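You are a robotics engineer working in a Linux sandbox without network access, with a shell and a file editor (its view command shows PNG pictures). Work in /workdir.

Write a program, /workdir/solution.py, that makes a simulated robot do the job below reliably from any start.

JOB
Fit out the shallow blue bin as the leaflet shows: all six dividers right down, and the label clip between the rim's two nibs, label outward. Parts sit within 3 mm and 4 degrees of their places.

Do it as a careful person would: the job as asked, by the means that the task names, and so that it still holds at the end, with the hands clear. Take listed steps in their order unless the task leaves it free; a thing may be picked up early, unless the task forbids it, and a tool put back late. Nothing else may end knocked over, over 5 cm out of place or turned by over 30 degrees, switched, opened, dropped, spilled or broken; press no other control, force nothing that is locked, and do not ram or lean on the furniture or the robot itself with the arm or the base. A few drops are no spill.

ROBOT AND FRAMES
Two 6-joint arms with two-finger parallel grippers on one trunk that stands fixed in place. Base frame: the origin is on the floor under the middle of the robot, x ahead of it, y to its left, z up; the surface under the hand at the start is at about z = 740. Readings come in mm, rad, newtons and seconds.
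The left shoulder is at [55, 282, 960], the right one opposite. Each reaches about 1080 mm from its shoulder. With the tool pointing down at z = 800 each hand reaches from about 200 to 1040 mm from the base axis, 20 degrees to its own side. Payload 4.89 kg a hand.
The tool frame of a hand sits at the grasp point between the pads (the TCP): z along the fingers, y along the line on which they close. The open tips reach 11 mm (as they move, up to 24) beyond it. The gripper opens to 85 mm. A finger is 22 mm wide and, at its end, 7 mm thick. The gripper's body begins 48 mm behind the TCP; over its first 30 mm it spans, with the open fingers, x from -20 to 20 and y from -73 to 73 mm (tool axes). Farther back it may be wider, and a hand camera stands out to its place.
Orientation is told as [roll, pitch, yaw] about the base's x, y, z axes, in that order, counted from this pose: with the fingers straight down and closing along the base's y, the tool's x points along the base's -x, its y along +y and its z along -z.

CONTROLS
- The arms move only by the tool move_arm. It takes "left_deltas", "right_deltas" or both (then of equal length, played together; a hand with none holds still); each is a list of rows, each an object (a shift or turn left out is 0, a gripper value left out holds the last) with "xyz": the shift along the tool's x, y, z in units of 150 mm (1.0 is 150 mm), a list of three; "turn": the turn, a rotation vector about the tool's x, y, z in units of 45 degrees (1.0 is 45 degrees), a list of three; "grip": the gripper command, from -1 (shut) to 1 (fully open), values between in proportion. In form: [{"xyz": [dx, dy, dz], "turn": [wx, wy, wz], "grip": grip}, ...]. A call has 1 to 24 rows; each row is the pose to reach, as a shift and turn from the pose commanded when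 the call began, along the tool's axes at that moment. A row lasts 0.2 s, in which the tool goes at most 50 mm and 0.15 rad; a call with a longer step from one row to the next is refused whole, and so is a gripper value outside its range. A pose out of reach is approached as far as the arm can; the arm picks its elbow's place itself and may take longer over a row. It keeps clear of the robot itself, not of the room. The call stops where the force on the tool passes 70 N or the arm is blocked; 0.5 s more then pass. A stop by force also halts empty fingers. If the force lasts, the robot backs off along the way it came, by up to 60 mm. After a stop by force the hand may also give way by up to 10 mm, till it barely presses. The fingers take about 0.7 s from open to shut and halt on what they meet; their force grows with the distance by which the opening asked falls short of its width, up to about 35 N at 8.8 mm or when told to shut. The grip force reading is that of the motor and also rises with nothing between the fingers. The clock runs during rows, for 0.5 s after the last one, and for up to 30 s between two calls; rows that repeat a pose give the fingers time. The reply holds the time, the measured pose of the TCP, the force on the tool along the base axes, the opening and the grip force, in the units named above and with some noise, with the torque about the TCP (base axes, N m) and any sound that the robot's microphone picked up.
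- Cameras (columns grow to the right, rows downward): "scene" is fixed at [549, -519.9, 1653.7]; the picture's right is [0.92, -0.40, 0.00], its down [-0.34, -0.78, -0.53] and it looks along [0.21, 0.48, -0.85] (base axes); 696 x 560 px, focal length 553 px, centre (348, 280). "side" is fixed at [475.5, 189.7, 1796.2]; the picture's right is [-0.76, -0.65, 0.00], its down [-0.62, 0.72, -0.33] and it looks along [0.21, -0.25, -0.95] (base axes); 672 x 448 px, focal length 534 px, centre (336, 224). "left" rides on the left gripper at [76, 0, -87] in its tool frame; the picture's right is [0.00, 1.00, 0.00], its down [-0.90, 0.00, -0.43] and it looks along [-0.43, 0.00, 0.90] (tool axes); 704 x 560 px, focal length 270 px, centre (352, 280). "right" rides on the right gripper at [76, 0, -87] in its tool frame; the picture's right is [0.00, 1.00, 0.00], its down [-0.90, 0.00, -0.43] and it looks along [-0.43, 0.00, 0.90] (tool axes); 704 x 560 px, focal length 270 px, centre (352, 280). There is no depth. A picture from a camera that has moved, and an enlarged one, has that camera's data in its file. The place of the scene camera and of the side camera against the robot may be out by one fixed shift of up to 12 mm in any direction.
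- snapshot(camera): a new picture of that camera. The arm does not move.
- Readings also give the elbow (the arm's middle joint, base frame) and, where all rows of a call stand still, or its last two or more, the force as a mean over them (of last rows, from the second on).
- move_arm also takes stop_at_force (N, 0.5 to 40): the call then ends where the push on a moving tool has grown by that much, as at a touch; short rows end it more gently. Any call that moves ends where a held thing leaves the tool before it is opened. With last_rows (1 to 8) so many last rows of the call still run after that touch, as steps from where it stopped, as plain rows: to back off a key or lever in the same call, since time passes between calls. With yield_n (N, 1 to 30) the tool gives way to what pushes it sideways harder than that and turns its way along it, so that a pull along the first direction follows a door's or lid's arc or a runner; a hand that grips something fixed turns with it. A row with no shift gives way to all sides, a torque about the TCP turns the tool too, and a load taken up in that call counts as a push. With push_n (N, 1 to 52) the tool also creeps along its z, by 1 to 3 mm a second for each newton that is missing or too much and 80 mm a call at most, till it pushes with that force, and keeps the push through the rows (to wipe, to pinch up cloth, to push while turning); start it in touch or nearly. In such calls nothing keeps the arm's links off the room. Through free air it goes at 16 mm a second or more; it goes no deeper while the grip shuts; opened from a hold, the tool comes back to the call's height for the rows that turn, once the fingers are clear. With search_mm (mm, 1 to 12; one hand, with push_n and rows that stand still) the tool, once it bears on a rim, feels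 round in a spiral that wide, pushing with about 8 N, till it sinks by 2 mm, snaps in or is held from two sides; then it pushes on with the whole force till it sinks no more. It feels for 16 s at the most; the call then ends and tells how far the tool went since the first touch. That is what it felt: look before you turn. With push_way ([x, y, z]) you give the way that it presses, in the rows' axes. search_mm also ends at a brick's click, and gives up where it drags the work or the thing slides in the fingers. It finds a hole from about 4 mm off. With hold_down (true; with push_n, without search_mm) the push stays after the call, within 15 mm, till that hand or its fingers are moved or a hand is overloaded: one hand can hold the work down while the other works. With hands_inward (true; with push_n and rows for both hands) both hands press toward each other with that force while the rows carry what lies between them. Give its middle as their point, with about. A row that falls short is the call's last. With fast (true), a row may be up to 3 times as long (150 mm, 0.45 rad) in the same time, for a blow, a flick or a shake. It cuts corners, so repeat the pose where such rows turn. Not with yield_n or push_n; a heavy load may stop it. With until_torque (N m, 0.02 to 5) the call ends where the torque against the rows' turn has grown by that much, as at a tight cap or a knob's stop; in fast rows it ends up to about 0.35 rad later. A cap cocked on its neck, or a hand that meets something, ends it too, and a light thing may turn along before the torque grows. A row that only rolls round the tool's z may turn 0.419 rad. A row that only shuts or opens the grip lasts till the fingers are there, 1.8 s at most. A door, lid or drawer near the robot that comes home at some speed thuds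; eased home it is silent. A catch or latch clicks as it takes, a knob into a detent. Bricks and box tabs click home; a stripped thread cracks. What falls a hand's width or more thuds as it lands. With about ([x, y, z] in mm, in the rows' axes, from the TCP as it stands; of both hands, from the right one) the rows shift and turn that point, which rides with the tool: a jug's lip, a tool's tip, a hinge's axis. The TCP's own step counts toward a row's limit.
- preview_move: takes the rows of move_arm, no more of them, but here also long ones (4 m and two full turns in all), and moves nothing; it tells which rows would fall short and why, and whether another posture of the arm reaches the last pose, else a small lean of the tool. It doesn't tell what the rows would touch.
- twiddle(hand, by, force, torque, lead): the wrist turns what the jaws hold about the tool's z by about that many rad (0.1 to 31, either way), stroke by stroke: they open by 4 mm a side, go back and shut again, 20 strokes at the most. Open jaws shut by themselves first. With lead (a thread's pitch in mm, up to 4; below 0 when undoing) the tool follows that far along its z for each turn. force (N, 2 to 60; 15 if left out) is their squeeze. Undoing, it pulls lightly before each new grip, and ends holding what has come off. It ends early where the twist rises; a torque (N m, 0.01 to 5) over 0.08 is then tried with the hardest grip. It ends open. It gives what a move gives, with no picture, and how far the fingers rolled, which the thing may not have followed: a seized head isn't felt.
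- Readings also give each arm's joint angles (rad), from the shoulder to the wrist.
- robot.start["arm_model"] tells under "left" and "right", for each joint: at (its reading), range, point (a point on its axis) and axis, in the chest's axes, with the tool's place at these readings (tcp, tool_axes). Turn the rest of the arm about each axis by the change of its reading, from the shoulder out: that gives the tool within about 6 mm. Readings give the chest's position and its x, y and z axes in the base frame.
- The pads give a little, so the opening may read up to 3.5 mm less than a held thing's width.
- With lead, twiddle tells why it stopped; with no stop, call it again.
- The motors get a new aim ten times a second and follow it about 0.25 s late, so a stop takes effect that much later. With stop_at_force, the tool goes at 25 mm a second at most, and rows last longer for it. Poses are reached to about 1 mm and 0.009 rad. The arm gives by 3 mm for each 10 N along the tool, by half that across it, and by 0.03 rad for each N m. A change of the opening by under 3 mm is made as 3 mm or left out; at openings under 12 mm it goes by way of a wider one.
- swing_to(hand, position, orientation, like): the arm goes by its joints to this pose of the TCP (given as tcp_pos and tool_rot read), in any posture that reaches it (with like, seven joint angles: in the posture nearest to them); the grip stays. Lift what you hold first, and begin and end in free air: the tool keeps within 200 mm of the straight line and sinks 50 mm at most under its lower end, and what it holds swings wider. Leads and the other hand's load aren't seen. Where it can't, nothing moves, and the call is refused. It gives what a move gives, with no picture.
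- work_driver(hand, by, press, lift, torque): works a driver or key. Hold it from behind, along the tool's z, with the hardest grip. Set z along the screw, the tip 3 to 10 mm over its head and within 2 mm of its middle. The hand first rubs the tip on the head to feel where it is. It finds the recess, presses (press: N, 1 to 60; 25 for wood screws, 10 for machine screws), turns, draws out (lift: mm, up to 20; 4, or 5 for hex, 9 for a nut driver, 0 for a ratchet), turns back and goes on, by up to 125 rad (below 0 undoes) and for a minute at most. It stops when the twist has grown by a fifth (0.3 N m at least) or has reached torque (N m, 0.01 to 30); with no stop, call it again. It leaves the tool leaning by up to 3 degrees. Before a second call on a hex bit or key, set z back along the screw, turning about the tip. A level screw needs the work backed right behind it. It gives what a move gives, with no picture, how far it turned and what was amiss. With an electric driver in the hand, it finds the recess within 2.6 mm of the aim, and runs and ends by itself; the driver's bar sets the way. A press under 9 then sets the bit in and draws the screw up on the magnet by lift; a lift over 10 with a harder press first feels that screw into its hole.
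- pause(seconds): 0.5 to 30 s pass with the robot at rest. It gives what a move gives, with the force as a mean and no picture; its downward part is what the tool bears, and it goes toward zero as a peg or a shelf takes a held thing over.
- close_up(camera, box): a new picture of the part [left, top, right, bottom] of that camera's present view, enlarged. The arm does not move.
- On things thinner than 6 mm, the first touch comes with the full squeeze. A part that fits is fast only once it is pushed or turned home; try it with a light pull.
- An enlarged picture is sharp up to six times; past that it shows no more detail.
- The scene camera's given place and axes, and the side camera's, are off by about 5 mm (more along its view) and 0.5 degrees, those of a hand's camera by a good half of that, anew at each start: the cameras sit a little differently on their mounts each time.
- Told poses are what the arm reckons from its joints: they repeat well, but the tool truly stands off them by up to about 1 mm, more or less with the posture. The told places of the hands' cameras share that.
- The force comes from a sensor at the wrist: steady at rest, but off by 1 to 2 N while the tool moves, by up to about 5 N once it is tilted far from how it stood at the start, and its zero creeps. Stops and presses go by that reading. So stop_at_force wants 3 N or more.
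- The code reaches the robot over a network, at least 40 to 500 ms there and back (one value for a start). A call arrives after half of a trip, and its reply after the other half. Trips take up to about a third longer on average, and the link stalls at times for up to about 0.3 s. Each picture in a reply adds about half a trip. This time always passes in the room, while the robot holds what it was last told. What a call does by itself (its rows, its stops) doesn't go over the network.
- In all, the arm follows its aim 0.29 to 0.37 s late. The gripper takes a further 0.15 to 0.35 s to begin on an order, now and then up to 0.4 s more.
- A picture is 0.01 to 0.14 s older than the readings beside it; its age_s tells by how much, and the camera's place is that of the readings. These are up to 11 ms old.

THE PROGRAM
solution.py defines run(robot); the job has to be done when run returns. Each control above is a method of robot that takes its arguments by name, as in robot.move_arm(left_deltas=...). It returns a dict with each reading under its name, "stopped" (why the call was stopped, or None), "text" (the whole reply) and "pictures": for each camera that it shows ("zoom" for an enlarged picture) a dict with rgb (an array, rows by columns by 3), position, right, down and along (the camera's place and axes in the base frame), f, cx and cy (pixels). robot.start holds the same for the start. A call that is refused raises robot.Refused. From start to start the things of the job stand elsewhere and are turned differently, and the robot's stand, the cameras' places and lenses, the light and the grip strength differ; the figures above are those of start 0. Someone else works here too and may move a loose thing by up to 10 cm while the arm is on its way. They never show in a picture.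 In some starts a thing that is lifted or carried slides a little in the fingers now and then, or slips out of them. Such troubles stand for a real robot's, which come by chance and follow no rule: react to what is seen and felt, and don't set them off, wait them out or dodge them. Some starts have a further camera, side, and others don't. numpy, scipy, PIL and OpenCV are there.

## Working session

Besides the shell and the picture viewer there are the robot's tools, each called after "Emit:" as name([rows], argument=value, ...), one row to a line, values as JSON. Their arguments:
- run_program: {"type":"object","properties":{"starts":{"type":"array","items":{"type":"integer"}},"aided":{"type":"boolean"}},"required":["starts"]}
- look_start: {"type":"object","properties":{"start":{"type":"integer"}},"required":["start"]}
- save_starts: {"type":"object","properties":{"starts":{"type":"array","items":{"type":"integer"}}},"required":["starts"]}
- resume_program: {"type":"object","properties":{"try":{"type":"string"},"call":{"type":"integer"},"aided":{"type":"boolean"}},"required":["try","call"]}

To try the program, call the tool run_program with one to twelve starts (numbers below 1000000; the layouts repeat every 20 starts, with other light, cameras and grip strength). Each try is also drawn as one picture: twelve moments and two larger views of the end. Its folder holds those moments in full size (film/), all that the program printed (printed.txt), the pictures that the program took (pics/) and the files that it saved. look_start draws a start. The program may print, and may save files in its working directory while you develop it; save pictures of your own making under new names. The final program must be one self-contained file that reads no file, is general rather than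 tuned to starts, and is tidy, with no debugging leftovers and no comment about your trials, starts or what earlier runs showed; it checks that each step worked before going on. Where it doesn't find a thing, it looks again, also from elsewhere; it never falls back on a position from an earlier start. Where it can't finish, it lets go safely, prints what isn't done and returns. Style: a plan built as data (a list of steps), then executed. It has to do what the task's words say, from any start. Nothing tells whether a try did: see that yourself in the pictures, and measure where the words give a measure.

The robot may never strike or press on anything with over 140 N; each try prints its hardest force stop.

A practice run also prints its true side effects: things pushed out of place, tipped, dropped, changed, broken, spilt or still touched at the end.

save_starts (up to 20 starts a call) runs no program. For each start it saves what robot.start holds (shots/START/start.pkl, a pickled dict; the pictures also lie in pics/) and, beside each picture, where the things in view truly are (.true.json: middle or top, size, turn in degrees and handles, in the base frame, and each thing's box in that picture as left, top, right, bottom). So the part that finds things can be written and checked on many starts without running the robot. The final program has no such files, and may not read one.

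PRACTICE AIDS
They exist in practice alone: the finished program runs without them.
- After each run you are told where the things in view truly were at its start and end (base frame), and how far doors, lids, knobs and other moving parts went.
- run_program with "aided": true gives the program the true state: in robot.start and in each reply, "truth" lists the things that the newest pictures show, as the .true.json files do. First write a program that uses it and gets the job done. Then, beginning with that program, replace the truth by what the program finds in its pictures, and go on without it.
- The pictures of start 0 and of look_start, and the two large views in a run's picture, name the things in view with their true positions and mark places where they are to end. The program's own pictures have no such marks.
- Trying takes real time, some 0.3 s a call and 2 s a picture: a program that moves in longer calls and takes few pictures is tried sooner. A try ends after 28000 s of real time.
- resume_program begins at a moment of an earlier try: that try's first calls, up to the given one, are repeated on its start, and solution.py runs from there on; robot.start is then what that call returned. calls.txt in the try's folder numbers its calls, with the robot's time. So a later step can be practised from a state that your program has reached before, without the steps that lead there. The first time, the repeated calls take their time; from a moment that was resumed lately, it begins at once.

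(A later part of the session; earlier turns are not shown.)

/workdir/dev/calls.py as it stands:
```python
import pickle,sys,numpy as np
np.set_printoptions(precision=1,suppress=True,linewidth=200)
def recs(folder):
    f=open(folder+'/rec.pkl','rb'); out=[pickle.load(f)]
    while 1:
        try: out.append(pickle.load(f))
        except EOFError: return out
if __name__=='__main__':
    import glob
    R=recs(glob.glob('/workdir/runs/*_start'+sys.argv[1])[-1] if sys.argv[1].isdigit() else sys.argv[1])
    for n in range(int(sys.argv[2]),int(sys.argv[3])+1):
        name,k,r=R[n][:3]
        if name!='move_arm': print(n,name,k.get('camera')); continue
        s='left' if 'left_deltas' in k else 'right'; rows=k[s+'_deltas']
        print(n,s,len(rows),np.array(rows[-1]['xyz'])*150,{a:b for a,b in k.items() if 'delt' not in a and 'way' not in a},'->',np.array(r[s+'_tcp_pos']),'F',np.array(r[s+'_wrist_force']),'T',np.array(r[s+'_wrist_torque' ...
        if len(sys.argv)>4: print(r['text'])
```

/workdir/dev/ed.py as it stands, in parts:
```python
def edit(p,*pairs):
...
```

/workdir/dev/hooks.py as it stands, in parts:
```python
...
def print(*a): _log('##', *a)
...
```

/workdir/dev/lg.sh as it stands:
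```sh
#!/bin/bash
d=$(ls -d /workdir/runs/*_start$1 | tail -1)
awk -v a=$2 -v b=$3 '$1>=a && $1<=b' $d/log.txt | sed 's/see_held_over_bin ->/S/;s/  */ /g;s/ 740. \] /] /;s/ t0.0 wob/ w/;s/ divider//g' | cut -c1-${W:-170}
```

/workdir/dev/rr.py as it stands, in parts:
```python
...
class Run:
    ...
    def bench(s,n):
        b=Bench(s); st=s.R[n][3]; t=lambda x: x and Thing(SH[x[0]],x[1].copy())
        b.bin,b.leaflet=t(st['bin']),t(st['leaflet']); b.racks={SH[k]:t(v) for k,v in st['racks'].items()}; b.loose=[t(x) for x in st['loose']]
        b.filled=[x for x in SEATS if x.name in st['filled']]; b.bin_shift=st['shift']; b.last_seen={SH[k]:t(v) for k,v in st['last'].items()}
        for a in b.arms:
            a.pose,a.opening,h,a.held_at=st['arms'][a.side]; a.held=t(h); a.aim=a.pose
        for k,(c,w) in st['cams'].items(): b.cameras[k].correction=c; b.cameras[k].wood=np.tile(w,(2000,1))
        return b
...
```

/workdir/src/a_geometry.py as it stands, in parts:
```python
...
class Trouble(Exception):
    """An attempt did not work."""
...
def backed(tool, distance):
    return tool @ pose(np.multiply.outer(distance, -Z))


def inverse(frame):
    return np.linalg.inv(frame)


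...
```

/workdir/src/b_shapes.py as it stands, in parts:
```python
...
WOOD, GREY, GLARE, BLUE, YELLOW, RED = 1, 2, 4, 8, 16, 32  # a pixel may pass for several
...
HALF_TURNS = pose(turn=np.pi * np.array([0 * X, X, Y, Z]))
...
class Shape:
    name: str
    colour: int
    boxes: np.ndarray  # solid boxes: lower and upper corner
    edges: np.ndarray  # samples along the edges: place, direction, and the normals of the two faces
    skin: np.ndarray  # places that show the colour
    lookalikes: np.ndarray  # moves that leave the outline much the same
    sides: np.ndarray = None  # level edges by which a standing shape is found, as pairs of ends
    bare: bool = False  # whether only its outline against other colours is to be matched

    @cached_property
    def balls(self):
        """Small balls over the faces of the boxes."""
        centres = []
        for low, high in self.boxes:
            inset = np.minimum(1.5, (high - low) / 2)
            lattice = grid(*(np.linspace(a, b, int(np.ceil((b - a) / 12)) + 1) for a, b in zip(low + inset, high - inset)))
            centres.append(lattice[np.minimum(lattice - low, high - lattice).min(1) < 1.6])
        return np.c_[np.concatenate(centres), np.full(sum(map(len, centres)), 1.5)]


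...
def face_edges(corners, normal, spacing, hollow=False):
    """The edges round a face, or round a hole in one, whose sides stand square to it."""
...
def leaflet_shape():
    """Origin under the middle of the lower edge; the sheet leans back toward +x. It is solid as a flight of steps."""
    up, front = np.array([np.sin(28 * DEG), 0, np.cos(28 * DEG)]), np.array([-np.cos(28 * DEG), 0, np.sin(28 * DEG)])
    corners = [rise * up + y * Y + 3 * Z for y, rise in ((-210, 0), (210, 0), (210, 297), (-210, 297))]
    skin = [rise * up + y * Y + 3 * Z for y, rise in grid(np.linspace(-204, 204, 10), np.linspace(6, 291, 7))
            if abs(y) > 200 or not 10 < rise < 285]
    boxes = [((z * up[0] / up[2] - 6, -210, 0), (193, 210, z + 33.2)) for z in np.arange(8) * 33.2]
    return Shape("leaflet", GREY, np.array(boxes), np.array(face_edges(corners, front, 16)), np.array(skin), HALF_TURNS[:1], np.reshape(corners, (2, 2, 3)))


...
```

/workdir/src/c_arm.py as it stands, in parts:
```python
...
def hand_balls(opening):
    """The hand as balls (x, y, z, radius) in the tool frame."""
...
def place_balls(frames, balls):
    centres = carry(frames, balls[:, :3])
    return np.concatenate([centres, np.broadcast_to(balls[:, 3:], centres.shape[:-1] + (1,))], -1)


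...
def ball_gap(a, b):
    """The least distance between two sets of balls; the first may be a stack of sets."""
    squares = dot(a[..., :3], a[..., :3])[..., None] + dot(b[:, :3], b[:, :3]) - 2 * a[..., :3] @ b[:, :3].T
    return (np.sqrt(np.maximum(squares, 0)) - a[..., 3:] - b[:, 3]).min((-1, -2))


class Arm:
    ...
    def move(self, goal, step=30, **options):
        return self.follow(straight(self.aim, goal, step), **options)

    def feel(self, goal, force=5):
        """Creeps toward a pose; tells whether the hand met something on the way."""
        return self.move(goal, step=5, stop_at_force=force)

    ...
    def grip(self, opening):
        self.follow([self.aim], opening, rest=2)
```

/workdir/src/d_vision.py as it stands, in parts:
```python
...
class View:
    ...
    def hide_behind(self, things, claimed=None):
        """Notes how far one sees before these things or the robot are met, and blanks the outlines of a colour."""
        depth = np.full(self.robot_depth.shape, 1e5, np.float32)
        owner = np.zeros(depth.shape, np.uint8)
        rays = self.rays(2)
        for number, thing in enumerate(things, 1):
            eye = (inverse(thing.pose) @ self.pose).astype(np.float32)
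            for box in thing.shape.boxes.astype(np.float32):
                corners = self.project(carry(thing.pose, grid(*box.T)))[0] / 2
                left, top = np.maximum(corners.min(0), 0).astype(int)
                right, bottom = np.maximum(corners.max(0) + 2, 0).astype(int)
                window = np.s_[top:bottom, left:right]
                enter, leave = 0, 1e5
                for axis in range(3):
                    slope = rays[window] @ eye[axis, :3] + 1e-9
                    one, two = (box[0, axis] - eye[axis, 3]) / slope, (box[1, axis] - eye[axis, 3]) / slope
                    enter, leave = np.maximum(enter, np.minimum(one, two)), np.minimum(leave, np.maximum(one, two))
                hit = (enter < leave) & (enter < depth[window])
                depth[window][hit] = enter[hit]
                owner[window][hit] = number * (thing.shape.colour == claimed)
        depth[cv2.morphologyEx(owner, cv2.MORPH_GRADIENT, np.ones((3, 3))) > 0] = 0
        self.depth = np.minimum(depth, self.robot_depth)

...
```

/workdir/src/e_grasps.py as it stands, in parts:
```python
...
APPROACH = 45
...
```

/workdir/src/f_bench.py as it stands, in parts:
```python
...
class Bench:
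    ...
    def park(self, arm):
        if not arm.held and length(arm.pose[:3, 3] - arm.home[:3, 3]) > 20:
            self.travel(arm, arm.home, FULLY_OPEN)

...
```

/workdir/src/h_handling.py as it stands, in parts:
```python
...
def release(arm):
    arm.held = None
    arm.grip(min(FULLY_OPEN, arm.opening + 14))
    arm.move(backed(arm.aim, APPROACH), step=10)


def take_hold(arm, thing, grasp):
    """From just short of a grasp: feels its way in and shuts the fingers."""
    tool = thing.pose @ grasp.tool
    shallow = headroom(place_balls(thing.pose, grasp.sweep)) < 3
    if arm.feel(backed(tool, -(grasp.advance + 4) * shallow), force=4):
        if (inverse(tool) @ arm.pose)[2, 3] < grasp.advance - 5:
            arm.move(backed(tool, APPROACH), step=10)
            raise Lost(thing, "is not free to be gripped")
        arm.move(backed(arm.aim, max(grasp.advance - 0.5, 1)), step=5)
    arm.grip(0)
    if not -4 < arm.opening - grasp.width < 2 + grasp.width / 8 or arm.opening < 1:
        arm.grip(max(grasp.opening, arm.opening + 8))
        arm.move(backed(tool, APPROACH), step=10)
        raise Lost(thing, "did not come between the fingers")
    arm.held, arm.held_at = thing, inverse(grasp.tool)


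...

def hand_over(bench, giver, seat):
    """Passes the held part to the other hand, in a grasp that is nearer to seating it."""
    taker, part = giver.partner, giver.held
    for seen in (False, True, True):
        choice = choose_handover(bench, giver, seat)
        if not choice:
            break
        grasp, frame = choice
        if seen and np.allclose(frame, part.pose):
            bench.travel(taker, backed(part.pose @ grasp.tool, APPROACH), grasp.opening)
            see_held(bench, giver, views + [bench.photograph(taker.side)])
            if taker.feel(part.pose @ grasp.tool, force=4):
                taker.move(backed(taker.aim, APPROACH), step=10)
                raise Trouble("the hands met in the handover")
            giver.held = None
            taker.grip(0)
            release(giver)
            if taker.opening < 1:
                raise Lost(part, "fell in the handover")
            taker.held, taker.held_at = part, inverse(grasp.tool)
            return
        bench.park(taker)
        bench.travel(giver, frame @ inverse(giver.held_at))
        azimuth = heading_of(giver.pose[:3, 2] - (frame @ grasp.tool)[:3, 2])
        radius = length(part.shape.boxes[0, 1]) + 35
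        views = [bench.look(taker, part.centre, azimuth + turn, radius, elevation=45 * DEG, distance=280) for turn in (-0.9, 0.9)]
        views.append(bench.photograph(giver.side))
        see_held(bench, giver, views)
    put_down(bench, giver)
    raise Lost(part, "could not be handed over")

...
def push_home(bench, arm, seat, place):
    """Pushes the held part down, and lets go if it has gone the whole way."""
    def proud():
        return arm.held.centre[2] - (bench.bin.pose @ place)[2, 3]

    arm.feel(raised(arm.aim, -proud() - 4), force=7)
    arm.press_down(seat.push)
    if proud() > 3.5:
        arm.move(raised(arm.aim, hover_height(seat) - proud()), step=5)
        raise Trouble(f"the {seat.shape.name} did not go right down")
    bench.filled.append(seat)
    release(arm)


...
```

View /workdir/view/a.png

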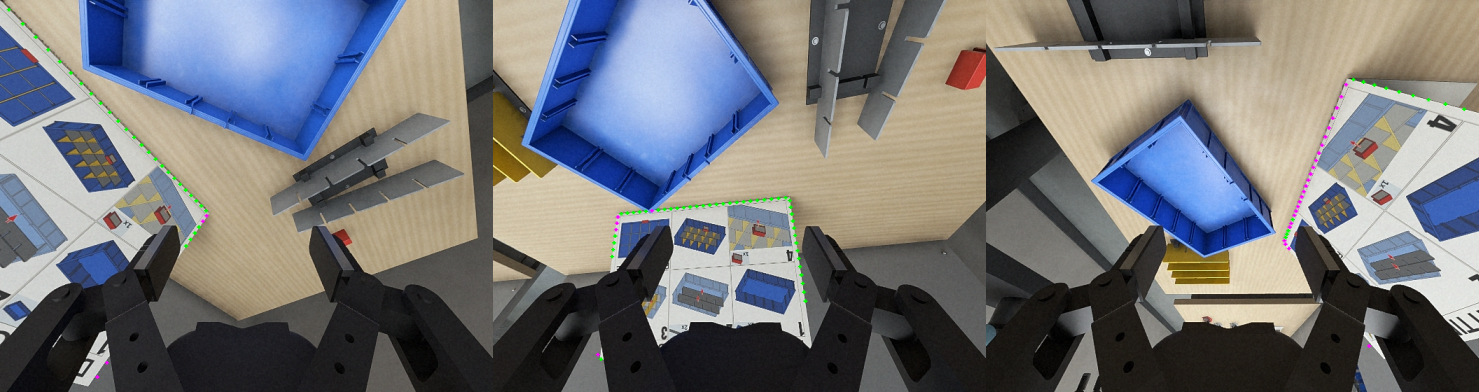

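```bash
cd /workdir && dev/lg.sh 56 122 152 | cut -c1-190; echo; dev/lg.sh 62 122 150 | cut -c1-190
```

```text
123 S [ 6.2 0.2 43.5] p-10.2 r0.0 rel [-28.2 0.5 111.6] y-90.2 t0.4 bin [802.8 129.5] y-78.5 w [0.4 0.5] 0.98/0.95 0.86/1.00
128 S [ 6.1 0.2 43.5] p-10.3 r0.1 rel [-27.4 -0.9 111. ] y-90.2 t0.3 bin [802.8 129.5] y-78.5 w [0.3 0.5] 0.86/0.97 0.88/1.00
133 has_pivoted -> False rel [-27.4 0.5 87.7] y-90.0 t0.2 0.99/0.98
134 > left [795.4 156.2 825.6] F [0.3 0.1 2.1] the force on the tool change
135 > left [796.5 156.6 822.3] F [-0.2 1.5 15.6] push 
137 ## fit short 2: the short did not go right down
137 line_up (left, short 2, [-28.4 0. 34. ] y-90.0 t0.0)
141 S [ 8.7 0.3 47. ] p-10.2 r-0.2 rel [-28.6 -0.9 128. ] y-90.1 t0.4 bin [801.7 129.] y-78.5 w [0.7 0.4] 0.97/0.95 0.91/1.00
145 S [ 8.7 0.3 47.3] p-10.3 r-0.1 rel [-28.1 0.2 110.8] y-90.1 t0.4 bin [801.8 129.1] y-78.5 w [0.5 0.6] 0.99/0.98 0.91/1.00
150 has_pivoted -> False rel [-27.6 0.4 87.4] y-90.1 t0.4 0.99/0.98
151 > left [797.2 156.8 822.3] F [-0.9 0. 2.8] the force on the tool change
152 > left [797.3 156.8 822.3] F [-0.8 1.3 14.7] push 

124 S [12.2 0.2 41.4] p20.3 r0.0 rel [-29.5 -2.4 110.5] y90.1 t0.7 bin [879.3 64.8] y-44.9 w [0.2 0.6] 0.96/0.98 0.88/1.00
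129 S [12.2 0.2 41.2] p20.3 r0.1 rel [-28.5 -0.3 111.3] y89.6 t0.5 bin [879.2 64.8] y-44.8 w [0.2 0.6] 0.97/0.99 0.86/1.00
132 > right [857.3 82.5 883.5] F [-0.3 -2.1 0.4] the force on the tool change
134 has_pivoted -> False rel [-28.1 -0.3 100.7] y90.0 t0.3 0.95/0.99
135 ## fit short 2: the short did not enter its place
135 line_up (right, short 2, [-28.4 0. 34. ] y90.0 t0.0)
139 S [12.3 0.2 41.3] p20.4 r0.2 rel [-28.5 0.2 131.7] y90.1 t0.4 bin [879.2 64.5] y-44.9 w [0.2 0.6] 0.97/0.99 0.91/1.00
144 has_pivoted -> False rel [-28.1 0. 87.4] y90.0 t0.3 0.95/0.98
145 > right [857.4 82.8 818.1] F [-0.1 -1.8 2.4] the force on the tool change
146 > right [857.4 82.8 818. ] F [-2.6 -2.9 13.9] push 
147 release short[859.3 85.5 775. ] y45.1 t0.5
149 slide_bin -> False of 0 shift [0. 0. 0.] y0.0 t0.0
149 grasp_thing (short[ 860.2 -275.9 774.4] y0.0 t0.2, right, G([-4.2 0. 21.5] z[0.34, 0.0, -0.94] w3 o23 c0.13))
```

```bash
cd /workdir && dev/lg.sh 57 155 336 | cut -c1-190 | head -80
```

```text
156 slide_bin -> False of 0 shift [0. 0. 0.] y0.0 t0.0
156 grasp_thing (short[ 811.3 -375. 770. ] y179.5 t0.0, right, G([-4.2 0. 21.5] z[0.34, 0.0, -0.94] w3 o23 c0.13))
161 take_hold -> opening 2.9 off [0.8 0.3 0.1] F [ 0.5 -0.1 0.6]
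162 line_up (right, short 4, [85.2 0. 34. ] y-90.0 t0.0)
168 S [-0.3 0.3 19.6] p20.0 r0.0 rel [ 83.2 -1.1 134.5] y-90.3 t0.2 bin [827. 31.9] y80.2 w [1.4 0.5] 0.78/0.82 0.84/0.95
168 ## fit short 4: the short cannot be seated as it is held
168 hand_over (right, short 4)
168 choose_handover -> (G([67.9 0. 39.4] z[-0.53, 0.0, -0.85] w3 o23 c1.21), [ 807. -208.1 884.2] y100.0 t6.0) 
176 choose_handover -> (G([67.9 0. 39.4] z[-0.53, 0.0, -0.85] w3 o23 c1.21), [ 808.7 -210.2 885. ] y100.1 t5.8) 0.92/1.00
180 release None
182 line_up (left, short 4, [85.2 0. 34. ] y90.0 t0.0)
186 S [-37.4 0.1 70.7] p-32.3 r0.0 rel [ 84.9 -0.2 132.1] y90.2 t0.0 bin [827.1 31.4] y80.0 w [0.5 0.4] 0.91/1.00 0.93/0.84 0.89/1.00
191 has_pivoted -> False rel [84.8 -0.9 87.5] y89.8 t0.1 0.86/0.81
192 > left [774.1 127.2 814.3] F [0.6 0.2 0.5] the force on the tool change
193 > left [774.1 127. 814. ] F [-1.7 1.2 13.5] push 
194 release short[842.8 115. 774.9] y169.9 t0.5
196 grasp_thing (bin[826.6 31.8] y80.0 t0.0, right, G([-146. 0. 76.] z[-0.0, -0.0, -1.0] w8 o30 c0.00))
201 take_hold -> opening 7.7 off [-0.6 0. -0.1] F [ 0.7 -0.6 0.8]
202 release bin[827.3 32.8] y103.6 t0.0
211 slide_bin -> True of 97 shift [ 1.2 -0.5 1.7] y23.6 t0.6
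211 grasp_thing (label[796.9 395.5 756.5] y-74.6 t0.0, left, G([ 4.2 0. 12. ] z[-0.34, 0.0, -0.94] w17 o37 c0.14))
216 take_hold -> opening 17.2 off [0.7 0.4 2.2] F [-2.2 -1.6 6.9]
217 line_up (left, label clip, [ 0. -96. 58.5] y0.0 t0.0)
218 > left [827.3 312.6 870.8] F [-0.3 -0.3 0.7] the held thing left the tool
218 ## fit label clip: the label clip slipped out of the fingers
218 find_parts (label clip)
230 find_clip -> label[917.7 377.9 750.2] y45.6 t91.4 0.94/0.94 0.93/0.80 0.86/0.83
230 slide_bin -> False of 0 shift [ 1.2 -0.5 1.7] y23.6 t0.6
230 grasp_thing (label[917.7 377.9 748.5] y45.6 t90.0, left, G([ 0. -17.9 0. ] z[0.0, 1.0, -0.0] w40 o58 c0.15))
235 take_hold -> opening 40.0 off [-0.4 0.6 -0.8] F [ 0.2 -0. 1.1]
236 hand_over (left, label clip)
236 choose_handover -> (G([30.2 0. 0. ] z[-1.0, 0.0, 0.0] w33 o51 c0.15), [807.4 271.1 865.8] y-95.0 t90.0) 
243 choose_handover -> (G([30.2 0. 0. ] z[-1.0, 0.0, 0.0] w33 o51 c0.15), [808.4 268.6 865.4] y-97.0 t90.7) 0.80/0.96
248 release None
250 hand_over (right, label clip)
250 choose_handover -> (G([ 4.2 0. 12. ] z[-0.34, 0.0, -0.94] w17 o37 c0.14), [807.4 271.1 870.3] y-120.0 t55.0) 0.83/0.97
258 choose_handover -> (G([ 4.2 0. 12. ] z[-0.34, 0.0, -0.94] w17 o37 c0.14), [808.5 271.2 869.1] y-123.5 t56.7) 0.79/0.86
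262 release None
264 ## fit label clip: the label clip fell in the handover
264 find_parts (label clip)
279 find_clip -> label[756.4 191.7 756.8] y-46.2 t0.3 0.76/0.90 0.88/0.80 0.72/0.79
279 slide_bin -> False of 0 shift [ 1.2 -0.5 1.7] y23.6 t0.6
279 grasp_thing (label[756.4 191.7 756.5] y-46.2 t0.0, left, G([-13.2 0. 26. ] z[0.34, 0.0, -0.94] w17 o28 c0.61))
284 take_hold -> opening 17.2 off [ 0.8 -1. -0.1] F [-0.1 -0.1 0.6]
285 hand_over (left, label clip)
285 choose_handover -> (G([ 0. 17.9 0. ] z[0.0, -1.0, 0.0] w40 o58 c0.15), [807.5 271.1 865.9] y-173.9 t48.4) 
292 choose_handover -> (G([ 0. 17.9 0. ] z[0.0, -1.0, 0.0] w40 o58 c0.15), [808.9 271.3 867.6] y-173.8 t48.3) 0.92/1.00
296 release None
298 hand_over (right, label clip)
298 choose_handover -> (G([ 4.2 0. 12. ] z[-0.34, 0.0, -0.94] w17 o37 c0.14), [807.5 271.1 869.7] y153.9 t48.4) 0.92/1.00
306 choose_handover -> (G([ 4.2 0. 12. ] z[-0.34, 0.0, -0.94] w17 o37 c0.14), [808.2 269.6 870.4] y152.9 t49.2) 0.82/1.00
311 release None
313 line_up (left, label clip, [ 0. -96. 58.5] y0.0 t0.0)
318 S [-0.6 -0.2 13.3] p-19.8 r0.1 rel [ -0.4 -94.4 118.7] y-0.3 t0.6 bin [827.7 31.3] y103.1 w [1.4 1.2] 0.86/1.00 0.85/0.86 0.95/1.00
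323 has_pivoted -> False rel [ -0.3 -95.7 73.4] y-0.3 t0.3 0.87/0.86
324 > left [920.7 56.5 812.3] F [-0.5 -0.3 1.7] the force on the tool change
325 > left [920.9 56.4 811.9] F [-4.6 -1. 28.2] push 
326 release label[922.1 52.4 799.4] y102.8 t0.4
336 ## The bin is fitted out.
336 cpu 42 s, 308 MB
```

```bash
cd /workdir && python dev/calls.py 57 256 265 | cut -c1-220; python dev/calls.py 57 211 218 | cut -c1-220; grep -h "release \(short\|long\)" runs/012_*/log.txt | sed 's/.*\[ *[0-9.-]* *[0-9.-]* *\([0-9.]*\) *\].*/\1/' | sort -n | tr '\n' ' '; echo; grep -h "release label" runs/012_*/log.txt | sed 's/.*\[ *[0-9.-]* *[0-9.-]* *\([0-9.]*\) *\].*/\1/' | sort -n | tr '\n' ' '; cat src/c_arm.py src/e_grasps.py
```

```text
256 left 13 [ 23.8 -81.5  14.9] {} -> [ 773.5  359.2 1035.9] F [0.1 0.4 0.5] T [ 1.  7. -4.] o 85.1 
257 close_up left
258 snapshot right
259 left 12 [ 16.1  29.  140.5] {} -> [827.  300.9 914.8] F [0.  0.  1.1] T [14. -1. -1.] o 36.7 
260 snapshot left
261 left 9 [-0.3  0.4 44.7] {'stop_at_force': 4} -> [813.5 277.8 879.5] F [0.5 0.4 0.6] T [ 4.  5. -4.] o 36.7 
262 left 3 [0. 0. 0.] {} -> [813.2 278.1 879.5] F [-2.2  1.9  1.5] T [5. 0. 4.] o 21.6 
263 right 3 [ 0. -0.  0.] {} -> [799.4 255.3 891.7] F [ 0.8 -4.6 -2.7] T [-19.  11. -10.] o 46.4 
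264 right 5 [ -0.   0. -45.] {} -> [785.7 233.9 931.6] F [0.7 0.4 0.8] T [-14.  12.   5.] o 47.3 
265 right 21 [ -47.8 -564.9 -503.2] {} -> [ 448.8 -438.6 1018.3] F [ 0.9 -0.2  0.9] T [ 1. 13.  0.] o 85.1 
211 snapshot left
212 left 12 [295.6 146.3  62.9] {} -> [801.4 376.9 868.2] F [-0.2 -0.8  0.4] T [11. -6. -7.] o 37.2 
213 left 12 [-19.9   0.6  53.8] {'stop_at_force': 5} -> [801.8 376.8 810.2] F [ 0.2 -0.4  0.7] T [2. 1. 0.] o 37.2 
214 snapshot left
215 left 10 [-0.3  0.5 49.8] {'stop_at_force': 4} -> [798.2 392.5 765.1] F [-0.7 -1.7  3.1] T [ 2.  3. -3.] o 37.6 
216 left 3 [0. 0. 0.] {} -> [798.  392.9 766.7] F [-2.5 -1.3  7.5] T [-3.  1. -8.] o 17.2 
217 left 4 [ 10.2   0.1 -28.2] {} -> [797.9 393.2 793.4] F [-0.1 -0.3 -0.2] T [ 9. -2. -6.] o 17.2 
218 left 24 [-266.7   25.9 -179. ] {} -> [827.3 312.6 870.8] F [-0.3 -0.3  0.7] T [ 3. -5. -5.] o 0.0 STOP
772.5 773.2 773.5 773.7 773.7 773.7 773.8 773.8 773.8 773.9 774. 774. 774. 774.1 774.1 774.1 774.2 774.2 774.2 774.2 774.2 774.3 774.3 774.3 774.3 774.3 774.3 774.4 774.4 774.4 774.4 774.4 774.4 774.5 774.5 774.5 774.5 774.5 774.5 774.6 774.6 774.6 774.6 774.6 774.7 774.7 774.7 774.7 774.7 774.7 774.7 774.7 774.8 774.8 774.9 774.9 774.9 775. 775. 775. 775.1 775.1 775.1 775.1 775.2 775.7 
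797.7 798.6 798.9 798.9 799. 799.2 799.4 799.4 799.4 799.8 799.9 # ---------------------------------------------------------------- arms

FULLY_OPEN = 85
LOW_HEIGHT = 40  # over the table: clear of the racks
SAFE_HEIGHT = 102  # clear of everything but the leaflet
GIVE = 0.45  # mm by which the hand stays behind its aim for each N
TOOL_LENGTH = 242
UPPER_ARM, FOREARM, WRIST_ASIDE, WRIST_AHEAD = 425, 392, 134, 100


def tip_reach(opening):
    """How far the fingertips stand beyond the TCP."""
    return np.sqrt(57.15 ** 2 - (opening / 2 - 5.1) ** 2) - 32.8


@lru_cache(maxsize=None)
def hand_balls(opening):
    """The hand as balls (x, y, z, radius) in the tool frame."""
    half, tip = opening / 2, tip_reach(opening)
    finger = [(x, half + 3.5, tip - z, 3.5) for x in (-7.5, 0, 7.5) for z in np.arange(3.5, 38, 6.2)]
    finger += [(0, half + 6.5, tip - z, 6.5) for z in (12, 20, 28, 36)]
    for x, share in product((-1, 1), np.linspace(0, 1, 4)):
        finger.append((7 * x, half + 25 + share * (35 - half), tip - 50 - share * 44, 9))
        finger.append((10 * x, half + 9 + share * (4 - half), tip - 46 - share * (tip + 22), 8))
    body = [(0, 0, -68, 20), (0, 22, -82, 20), (0, -22, -82, 20), (22, 0, -112, 16),
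            (80, 0, -100, 22), (52, 0, -115, 13), (-38, 0, -102, 24)]
    body += [(0, 0, z, 41) for z in (-130, -160, -190)]
    return np.array(finger + [(x, -y, z, r) for x, y, z, r in finger] + body, float)


def place_balls(frames, balls):
    centres = carry(frames, balls[:, :3])
    return np.concatenate([centres, np.broadcast_to(balls[:, 3:], centres.shape[:-1] + (1,))], -1)


def headroom(balls):
    return (balls[..., 2] - balls[..., 3]).min(-1) - TABLE


def ball_gap(a, b):
    """The least distance between two sets of balls; the first may be a stack of sets."""
    squares = dot(a[..., :3], a[..., :3])[..., None] + dot(b[:, :3], b[:, :3]) - 2 * a[..., :3] @ b[:, :3].T
    return (np.sqrt(np.maximum(squares, 0)) - a[..., 3:] - b[:, 3]).min((-1, -2))


class Arm:
    """One arm: what it can reach, the room it takes, and its moves."""

    def __init__(self, robot, side):
        self.robot, self.side = robot, side
        self.sign = 1 if side == "left" else -1
        self.base = np.add(robot.start["chest position"], robot.start["arm_model"][side]["point"][0])
        self.home = pose((450, 440 * self.sign, TABLE + 280)) @ FINGERS_DOWN
        self.partner = self.held = self.held_at = None
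        self.read(robot.start)
        self.aim = self.pose

    def read(self, reply):
        turn = Rotation.from_euler("xyz", reply[f"{self.side}_tool_rot"]).as_rotvec()
        self.pose = pose(reply[f"{self.side}_tcp_pos"], turn) @ FINGERS_DOWN
        self.force = np.array(reply.get(f"{self.side}_mean force", reply[f"{self.side}_wrist_force"]))
        self.opening = reply[f"{self.side}_opening"]
        if self.held:
            self.held.pose = self.pose @ self.held_at

    def hold(self, thing):
        self.held, self.held_at = thing, inverse(self.pose) @ thing.pose

    def posture(self, tools, spare=0):
        """For tool poses: the joints' places from the wrist to the shoulder, and whether the arm gets there."""
        axis = tools[..., :3, 2]
        wrist = tools[..., :3, 3] - TOOL_LENGTH * axis
        out = wrist - self.base
        heading = heading_of(out) + self.sign * np.arcsin(WRIST_ASIDE / np.maximum(length(out[..., :2]), WRIST_ASIDE))
        across = np.stack([-np.sin(heading), np.cos(heading), 0 * heading], -1)
        ahead = unit(np.cross(axis, across))
        middle = wrist - WRIST_AHEAD * ahead
        forearm_end = middle + self.sign * WRIST_ASIDE * across
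        span, chord = length(forearm_end - self.base), unit(forearm_end - self.base)
        along = (span ** 2 + UPPER_ARM ** 2 - FOREARM ** 2) / (2 * span)
        rise = np.sqrt(np.maximum(UPPER_ARM ** 2 - along ** 2, 0))
        elbow = self.base + along[..., None] * chord + rise[..., None] * np.cross(chord, across)
        inward = -self.sign * WRIST_ASIDE * across
        reached = ((span < UPPER_ARM + FOREARM - 7 - spare) & (span > 300) & (np.abs(dot(axis, across)) < 0.93)
                   & (dot(tools[..., :3, 0], ahead) < np.cos(12 * DEG)) & (axis[..., 2] < -0.2))
        return np.stack([wrist, middle, forearm_end, elbow, elbow + inward, self.base + inward], -2), reached

    def reaches(self, tools, spare=0):
        return self.posture(tools, spare)[1]

    def link_balls(self, tools):
        joints = self.posture(tools)[0]
        balls = []
        for link, (count, radius) in enumerate(((2, 62), (2, 62), (7, 55), (2, 75), (6, 65))):
            for share in np.arange(count) / count:
                centre = (1 - share) * joints[..., link, :] + share * joints[..., link + 1, :]
                balls.append(np.concatenate([centre, np.full(centre.shape[:-1] + (1,), radius)], -1))
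        return np.stack(balls, -2)

    def balls(self, tools, opening=None):
        hand = hand_balls(round(self.opening if opening is None else opening))
        return np.concatenate([place_balls(tools, hand), self.link_balls(tools)], -2)

    def loaded_balls(self, tools, opening=None):
        if not self.held:
            return self.balls(tools, opening)
        return np.concatenate([self.balls(tools), place_balls(tools @ self.held_at, self.held.shape.balls)], -2)

    def lifted(self, tool, height=SAFE_HEIGHT):
        """The pose raised, if need be, till the hand and its load are that high over the table."""
        return raised(tool, max(0, height - headroom(self.loaded_balls(tool, 20))))

    def between(self, start, goal, shares):
        """Poses on the line from start to goal, spinning the way round that the wrist allows."""
        ends = []
        for tool in (start, goal):
            lean = swing(-Z, tool[:3, 2])
            joints = self.posture(tool)[0]
            ahead = lean[:3, :3].T @ (joints[0] - joints[1])
            heading = heading_of(ahead)
            spin = heading + wrap(yaw_of(inverse(lean) @ tool @ FINGERS_DOWN) - heading)
            ends.append(np.r_[tool[:3, 3], turn_of(lean), spin])
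        mix = ends[0] + np.outer(shares, ends[1] - ends[0])
        return pose(mix[:, :3], mix[:, 3:6]) @ turned(Z, mix[:, 6]) @ FINGERS_DOWN

    def route(self, stations, step):
        """One pose a row from the present aim through the stations."""
        legs = []
        for start, goal in zip([self.aim] + list(stations), stations):
            probe = self.between(start, goal, np.linspace(0, 1, 9))
            angle = 8 * length(turn_of(inverse(probe[:-1]) @ probe[1:])).max()
            count = int(max(length(goal[:3, 3] - start[:3, 3]) / step, angle / 0.135)) + 1
            legs.append(self.between(start, goal, np.arange(1, count + 1) / count))
        return np.concatenate(legs)

    def follow(self, path, opening=None, rest=0, **options):
        """Moves through the poses; tells whether something stopped the hand."""
        path = list(path) + [path[-1]] * rest
        for first in range(0, len(path), 24):
            changes = inverse(self.aim) @ np.array(path[first:first + 24])
            rows = [{"xyz": (c[:3, 3] / 150).tolist(), "turn": (turn_of(c) / (45 * DEG)).tolist()} for c in changes]
            if opening is not None:
                rows[0]["grip"] = float(2 * opening / FULLY_OPEN - 1)
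            reply = self.robot.move_arm(**{f"{self.side}_deltas": rows}, **options)
            self.read(reply)
            self.partner.read(reply)
            self.aim = self.pose if reply["stopped"] or first + 24 >= len(path) else self.aim @ changes[-1]
            for arm in (self, self.partner):
                if arm.held and (arm.opening < 1 or "left the tool" in reply["text"]):
                    thing, arm.held = arm.held, None
                    raise Lost(thing, "slipped out of the fingers")
            if reply["stopped"]:
                return True
        return False

    def move(self, goal, step=30, **options):
        return self.follow(straight(self.aim, goal, step), **options)

    def feel(self, goal, force=5):
        """Creeps toward a pose; tells whether the hand met something on the way."""
        return self.move(goal, step=5, stop_at_force=force)

    def settle(self, goal):
        """Goes to a pose close by in free air, and takes out what the arm falls short of it."""
        for _ in range(2):
            self.move(goal, step=15, rest=2)
            miss = inverse(goal) @ self.pose
            if length(miss[:3, 3]) < 0.8 and length(turn_of(miss)) < 0.004:
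                break

    def press_down(self, force):
        """Pushes downward with that force, then eases off."""
        self.follow([self.aim] * 8, push_n=force, push_way=(-self.aim[2, :3]).tolist())
        self.move(raised(self.aim, GIVE * force), step=5, rest=1)

    def grip(self, opening):
        self.follow([self.aim], opening, rest=2)


# ---------------------------------------------------------------- ways to hold the things

PAD_CENTRE = 12  # behind the fingertips
APPROACH = 45


@dataclass(eq=False)
class Grasp:
    tool: np.ndarray  # in the thing's frame
    width: float
    opening: int
    cost: float = 0

    @property
    def pinch(self):
        """Whether the pads lie on the part's two broad faces."""
        return abs(self.tool[1, 1]) > 0.95

    @property
    def from_top(self):
        return self.pinch and self.tool[2, 2] < -0.55 and self.tool[2, 3] > 5

    @property
    def advance(self):
        """How far the fingertips come forward as they shut."""
        return tip_reach(self.width) - tip_reach(self.opening)

    @cached_property
    def sweep(self):
        """The room that the open hand takes on its way in."""
        return place_balls(backed(self.tool, np.array([-self.advance, 20, APPROACH])), hand_balls(self.opening)).reshape(-1, 4)

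    def goes_with(self, other):
        """Whether a second hand has room to take the other grasp while this one is held."""
        wrists = [backed(grasp.tool, TOOL_LENGTH)[:3, 3] for grasp in (self, other)]
        return (length(wrists[0] - wrists[1]) > 210 and self.tool[:3, 2] @ other.tool[:3, 2] > -0.55
                and ball_gap(self.sweep, other.sweep) > 6)


def box_grasps(shape, across, face, offsets, bites, spares, pitches=(0,), rolls=(0,)):
    """Grasps that shut along one axis of a box and come in over either face of another."""
    half, grasps = shape.boxes[0, 1], []
    for side, spin, offset, bite, spare, pitch, roll in product((1, -1), (0, np.pi), offsets, bites, spares, pitches, rolls):
        frame = np.eye(4)
        frame[:3, :3] = np.c_[np.cross(across, side * face), across, side * face]
        width = 2 * half @ across * np.cos(roll * DEG)
        depth = bite + half @ across * abs(np.sin(roll * DEG))
        tool = (frame @ pose((offset, 0, half @ face), roll * DEG * X) @ pose((PAD_CENTRE - depth) * Z, pitch * DEG * Y)
                @ upright(0, 0, tip_reach(width) - PAD_CENTRE, spin) @ FINGERS_DOWN)
        cost = abs(offset) / 90 + (pitch / 50) ** 2 + abs(roll) / 25 + 1.5 / np.sqrt(bite) + 6 / spare - 0.6
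        grasps.append(Grasp(tool, width, round(width + spare), cost))
    return grasps


@lru_cache(maxsize=None)
def grasps_of(shape):
    pitches = (0, -10, 10, -20, 20, -32, 32, -45, 45)
    if shape is BIN:
        walls = [upright(x, y, 0, 0) for x, y in product((-56.8, 56.8), (-96, 96))] + [upright(x, 0, 0, np.pi / 2) for x in (-146, 146)]
        return [Grasp(wall @ pose((RIM_HEIGHT - 6) * Z, pitch * DEG * Y) @ upright(0, 0, 10, spin) @ FINGERS_DOWN,
                      RIM_WIDTH, 30, abs(wall[1, 3]) / 500 + abs(pitch) / 100)
                for wall, spin, pitch in product(walls, (0, np.pi), (0, -20, 20))]
    if shape is CLIP:
        sides = ((Y, X), (X, Y), (X, Z), (Z, X), (Z, Y))
        return box_grasps(shape, Y, Z, (0, -9, 9), (28, 21, 14), (20, 11), pitches + (-54, 54)) + [
            grasp for across, face in sides for grasp in box_grasps(shape, across, face, (0, -7, 7), (13, 7), (18, 10), (0, -25, 25))]
    cell = SHORT_PLACES[1] - SHORT_PLACES[0] if shape is LONG else LONG_PLACES[1] - LONG_PLACES[0]
    offsets = [k * cell / 4 for k in range(-10, 11) if abs(k * cell / 4) < shape.boxes[0, 1, 0] - 11]
    return (box_grasps(shape, Y, Z, offsets[1::2], (32, 22, 13), (20, 11), pitches)
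            + box_grasps(shape, Y, X, (0,), (32, 18), (20,), pitches)
            + box_grasps(shape, Z, Y, offsets, (2.2, 5, 11), (12,), rolls=range(-30, 31, 5)))
```

```bash
cd /workdir && cat dev/ed.py | head -30; cat > dev/e1.py <<'E'
from ed import edit
edit('b_shapes.py',
 ('''    bare: bool = False  # whether only its outline against other colours is to be matched
''','''    bare: bool = False  # whether only its outline against other colours is to be matched
    printed: bool = False  # whether it bears lines and pictures that could pass for parts
'''),
 ('''    boxes = [((z * up[0] / up[2] - 6, -210, 0), (193, 210, z + 33.2)) for z in np.arange(8) * 33.2]
    return Shape("leaflet", GREY, np.array(boxes), np.array(face_edges(corners, front, 16)), np.array(skin), HALF_TURNS[:1], np.reshape(corners, (2, 2, 3)))''',
  '''    boxes = [((z * up[0] / up[2] - 6, -214, 0), (193, 214, z + 33.2)) for z in np.arange(8) * 33.2]
    return Shape("leaflet", GREY, np.array(boxes), np.array(face_edges(corners, front, 16)), np.array(skin), HALF_TURNS[:1],
                 np.reshape(corners, (2, 2, 3)), printed=True)'''))
edit('d_vision.py',
 ('''                depth[window][hit] = enter[hit]
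''','''                depth[window][hit] = 0 if claimed and thing.shape.printed else enter[hit]
'''),
 ('''"""Notes how far one sees before these things or the robot are met, and blanks the outlines of a colour."""''',
  '''"""Notes how far one sees before these things or the robot are met; blanks their edges that show the claimed colour."""'''))
edit('e_grasps.py',
 ('''    def goes_with(self, other):''','''    @cached_property
    def shut(self):
        """The room that the hand takes while it holds on."""
        return place_balls(self.tool, hand_balls(round(self.width)))

    def goes_with(self, other):'''),
 ('''and ball_gap(self.sweep, other.sweep) > 6)''','''and ball_gap(self.shut, other.shut) > 3.5 and ball_gap(self.sweep, other.sweep) > 6)'''),
 ('''    @cached_property
    def sweep(self):''','''    def holds(self, opening):
        """Whether fingers that have halted at this opening hold the thing as meant."""
        return max(1, self.width - 4) < opening < 2 + 1.125 * self.width

    @cached_property
    def sweep(self):'''))
edit('h_handling.py',
 ('''if not -4 < arm.opening - grasp.width < 2 + grasp.width / 8 or arm.opening < 1:''','''if not grasp.holds(arm.opening):'''),
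 ('''def hand_over(bench, giver, seat):''','''def take_over(giver, taker, grasp):
    """From just short of a grasp on what the other hand holds: grips it, and has that hand let go."""
    part = giver.held
    stopped = taker.feel(part.pose @ grasp.tool, force=4)
    if not stopped:
        taker.grip(0)
    if stopped or not grasp.holds(taker.opening):
        taker.grip(grasp.opening)
        taker.move(backed(taker.aim, APPROACH), step=10)
        raise Trouble(f"the {taker.side} hand did not get hold of the {part.shape.name}")
    taker.held, taker.held_at = part, inverse(grasp.tool)
    release(giver)


def hand_over(bench, giver, seat):'''),
 (('''            if taker.feel(part.pose @ grasp.tool, force=4):
                taker.move(backed(taker.aim, APPROACH), step=10)
                raise Trouble("the hands met''','''            return
        bench.park(taker)'''),'''            return take_over(giver, taker, grasp)
        bench.park(taker)'''),
 ('if proud() > 3.5:','if proud() > 2.6:'))
E
cd dev && python e1.py && sed -n '/^def take_over/,/^def put_down/p' ../src/h_handling.py; cd ..; grep -h "find_dividers -> (long" runs/01[02]_*/log.txt | python -c "
import sys,re
out=[]
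for l in sys.stdin:
    ps=re.findall(r'long\[([^\]]*)\] y\S+ t([\d.]+)',l); sc=re.findall(r'(\d\.\d\d)/(\d\.\d\d)',l)
    for p,s in zip(ps,sc[-len(ps):]): out.append((s,p))
for o in sorted(out)[:28]: print(o)
print(len(out))
"
```

```text
def edit(p,*pairs):
    p='/workdir/src/'+p; s=open(p).read()
    for a,b in pairs:
        if isinstance(a,tuple):
            i=s.index(a[0]); j=s.index(a[1],i) if a[1] else len(s); s=s[:i]+b+s[j:]
        else:
            assert a in s,a; s=s.replace(a,b)
    open(p,'w').write(s)
def take_over(giver, taker, grasp):
    """From just short of a grasp on what the other hand holds: grips it, and has that hand let go."""
    part = giver.held
    stopped = taker.feel(part.pose @ grasp.tool, force=4)
    if not stopped:
        taker.grip(0)
    if stopped or not grasp.holds(taker.opening):
        taker.grip(grasp.opening)
        taker.move(backed(taker.aim, APPROACH), step=10)
        raise Trouble(f"the {taker.side} hand did not get hold of the {part.shape.name}")
    taker.held, taker.held_at = part, inverse(grasp.tool)
    release(giver)


def hand_over(bench, giver, seat):
    """Passes the held part to the other hand, in a grasp that is nearer to seating it."""
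    taker, part = giver.partner, giver.held
    for seen in (False, True, True):
        choice = choose_handover(bench, giver, seat)
        if not choice:
            break
        grasp, frame = choice
        if seen and np.allclose(frame, part.pose):
            bench.travel(taker, backed(part.pose @ grasp.tool, APPROACH), grasp.opening)
            see_held(bench, giver, views + [bench.photograph(taker.side)])
            return take_over(giver, taker, grasp)
        bench.park(taker)            return
        bench.park(taker)
        bench.travel(giver, frame @ inverse(giver.held_at))
        azimuth = heading_of(giver.pose[:3, 2] - (frame @ grasp.tool)[:3, 2])
        radius = length(part.shape.boxes[0, 1]) + 35
        views = [bench.look(taker, part.centre, azimuth + turn, radius, elevation=45 * DEG, distance=280) for turn in (-0.9, 0.9)]
        views.append(bench.photograph(giver.side))
        see_held(bench, giver, views)
    put_down(bench, giver)
    raise Lost(part, "could not be handed over")


def put_down(bench, arm):
(('0.41', '0.99'), ('895.6  55.  781.7', '32.3'))
(('0.45', '1.00'), ('1039.5  132.1  781.8', '143.4'))
(('0.47', '0.97'), ('868.6  -4.5 794.5', '149.5'))
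(('0.48', '0.95'), ('1034.8  -59.5  801.2', '148.0'))
(('0.49', '0.99'), ('1055.3  189.7  779.2', '151.2'))
(('0.49', '1.00'), ('897.3  59.4 781.1', '149.3'))
(('0.50', '1.00'), ('976.6  41.  799.1', '136.6'))
(('0.51', '1.00'), ('393.4  71.9 798.5', '28.8'))
(('0.51', '1.00'), ('431.2  95.3 816.2', '126.9'))
(('0.51', '1.00'), ('880.1 247.9 766.1', '41.8'))
(('0.52', '1.00'), (' 938.2 -158.6  790.2', '139.2'))
(('0.52', '1.00'), ('908.3  71.6 790.6', '146.6'))
(('0.53', '0.99'), ('884.2  56.3 780.6', '147.4'))
(('0.53', '1.00'), ('1120.1   79.   766.1', '138.7'))
(('0.54', '0.91'), ('838.3 262.  766.9', '34.3'))
(('0.54', '1.00'), ('1066.9  121.7  768. ', '28.5'))
(('0.55', '0.97'), ('1026.3   94.   799.5', '142.4'))
(('0.59', '0.87'), ('994.  106.8 784. ', '170.7'))
(('0.59', '1.00'), ('422.4 430.1 747.4', '82.4'))
(('0.60', '0.89'), ('761.2 292.1 776.1', '0.7'))
(('0.60', '0.94'), ('811.9 245.2 781.6', '1.1'))
(('0.60', '0.99'), ('759.8 298.9 773.8', '0.4'))
(('0.61', '0.00'), ('1140.    77.6  851.7', '44.1'))
(('0.63', '1.00'), ('761.3 293.2 773.7', '0.4'))
(('0.64', '0.79'), ('804.1 333.1 777.5', '0.2'))
(('0.64', '1.00'), ('807.4 384.5 774.8', '3.1'))
(('0.64', '1.00'), ('840.6 255.6 765.7', '36.4'))
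(('0.65', '1.00'), ('766.8 249.8 770. ', '0.0'))
128
```

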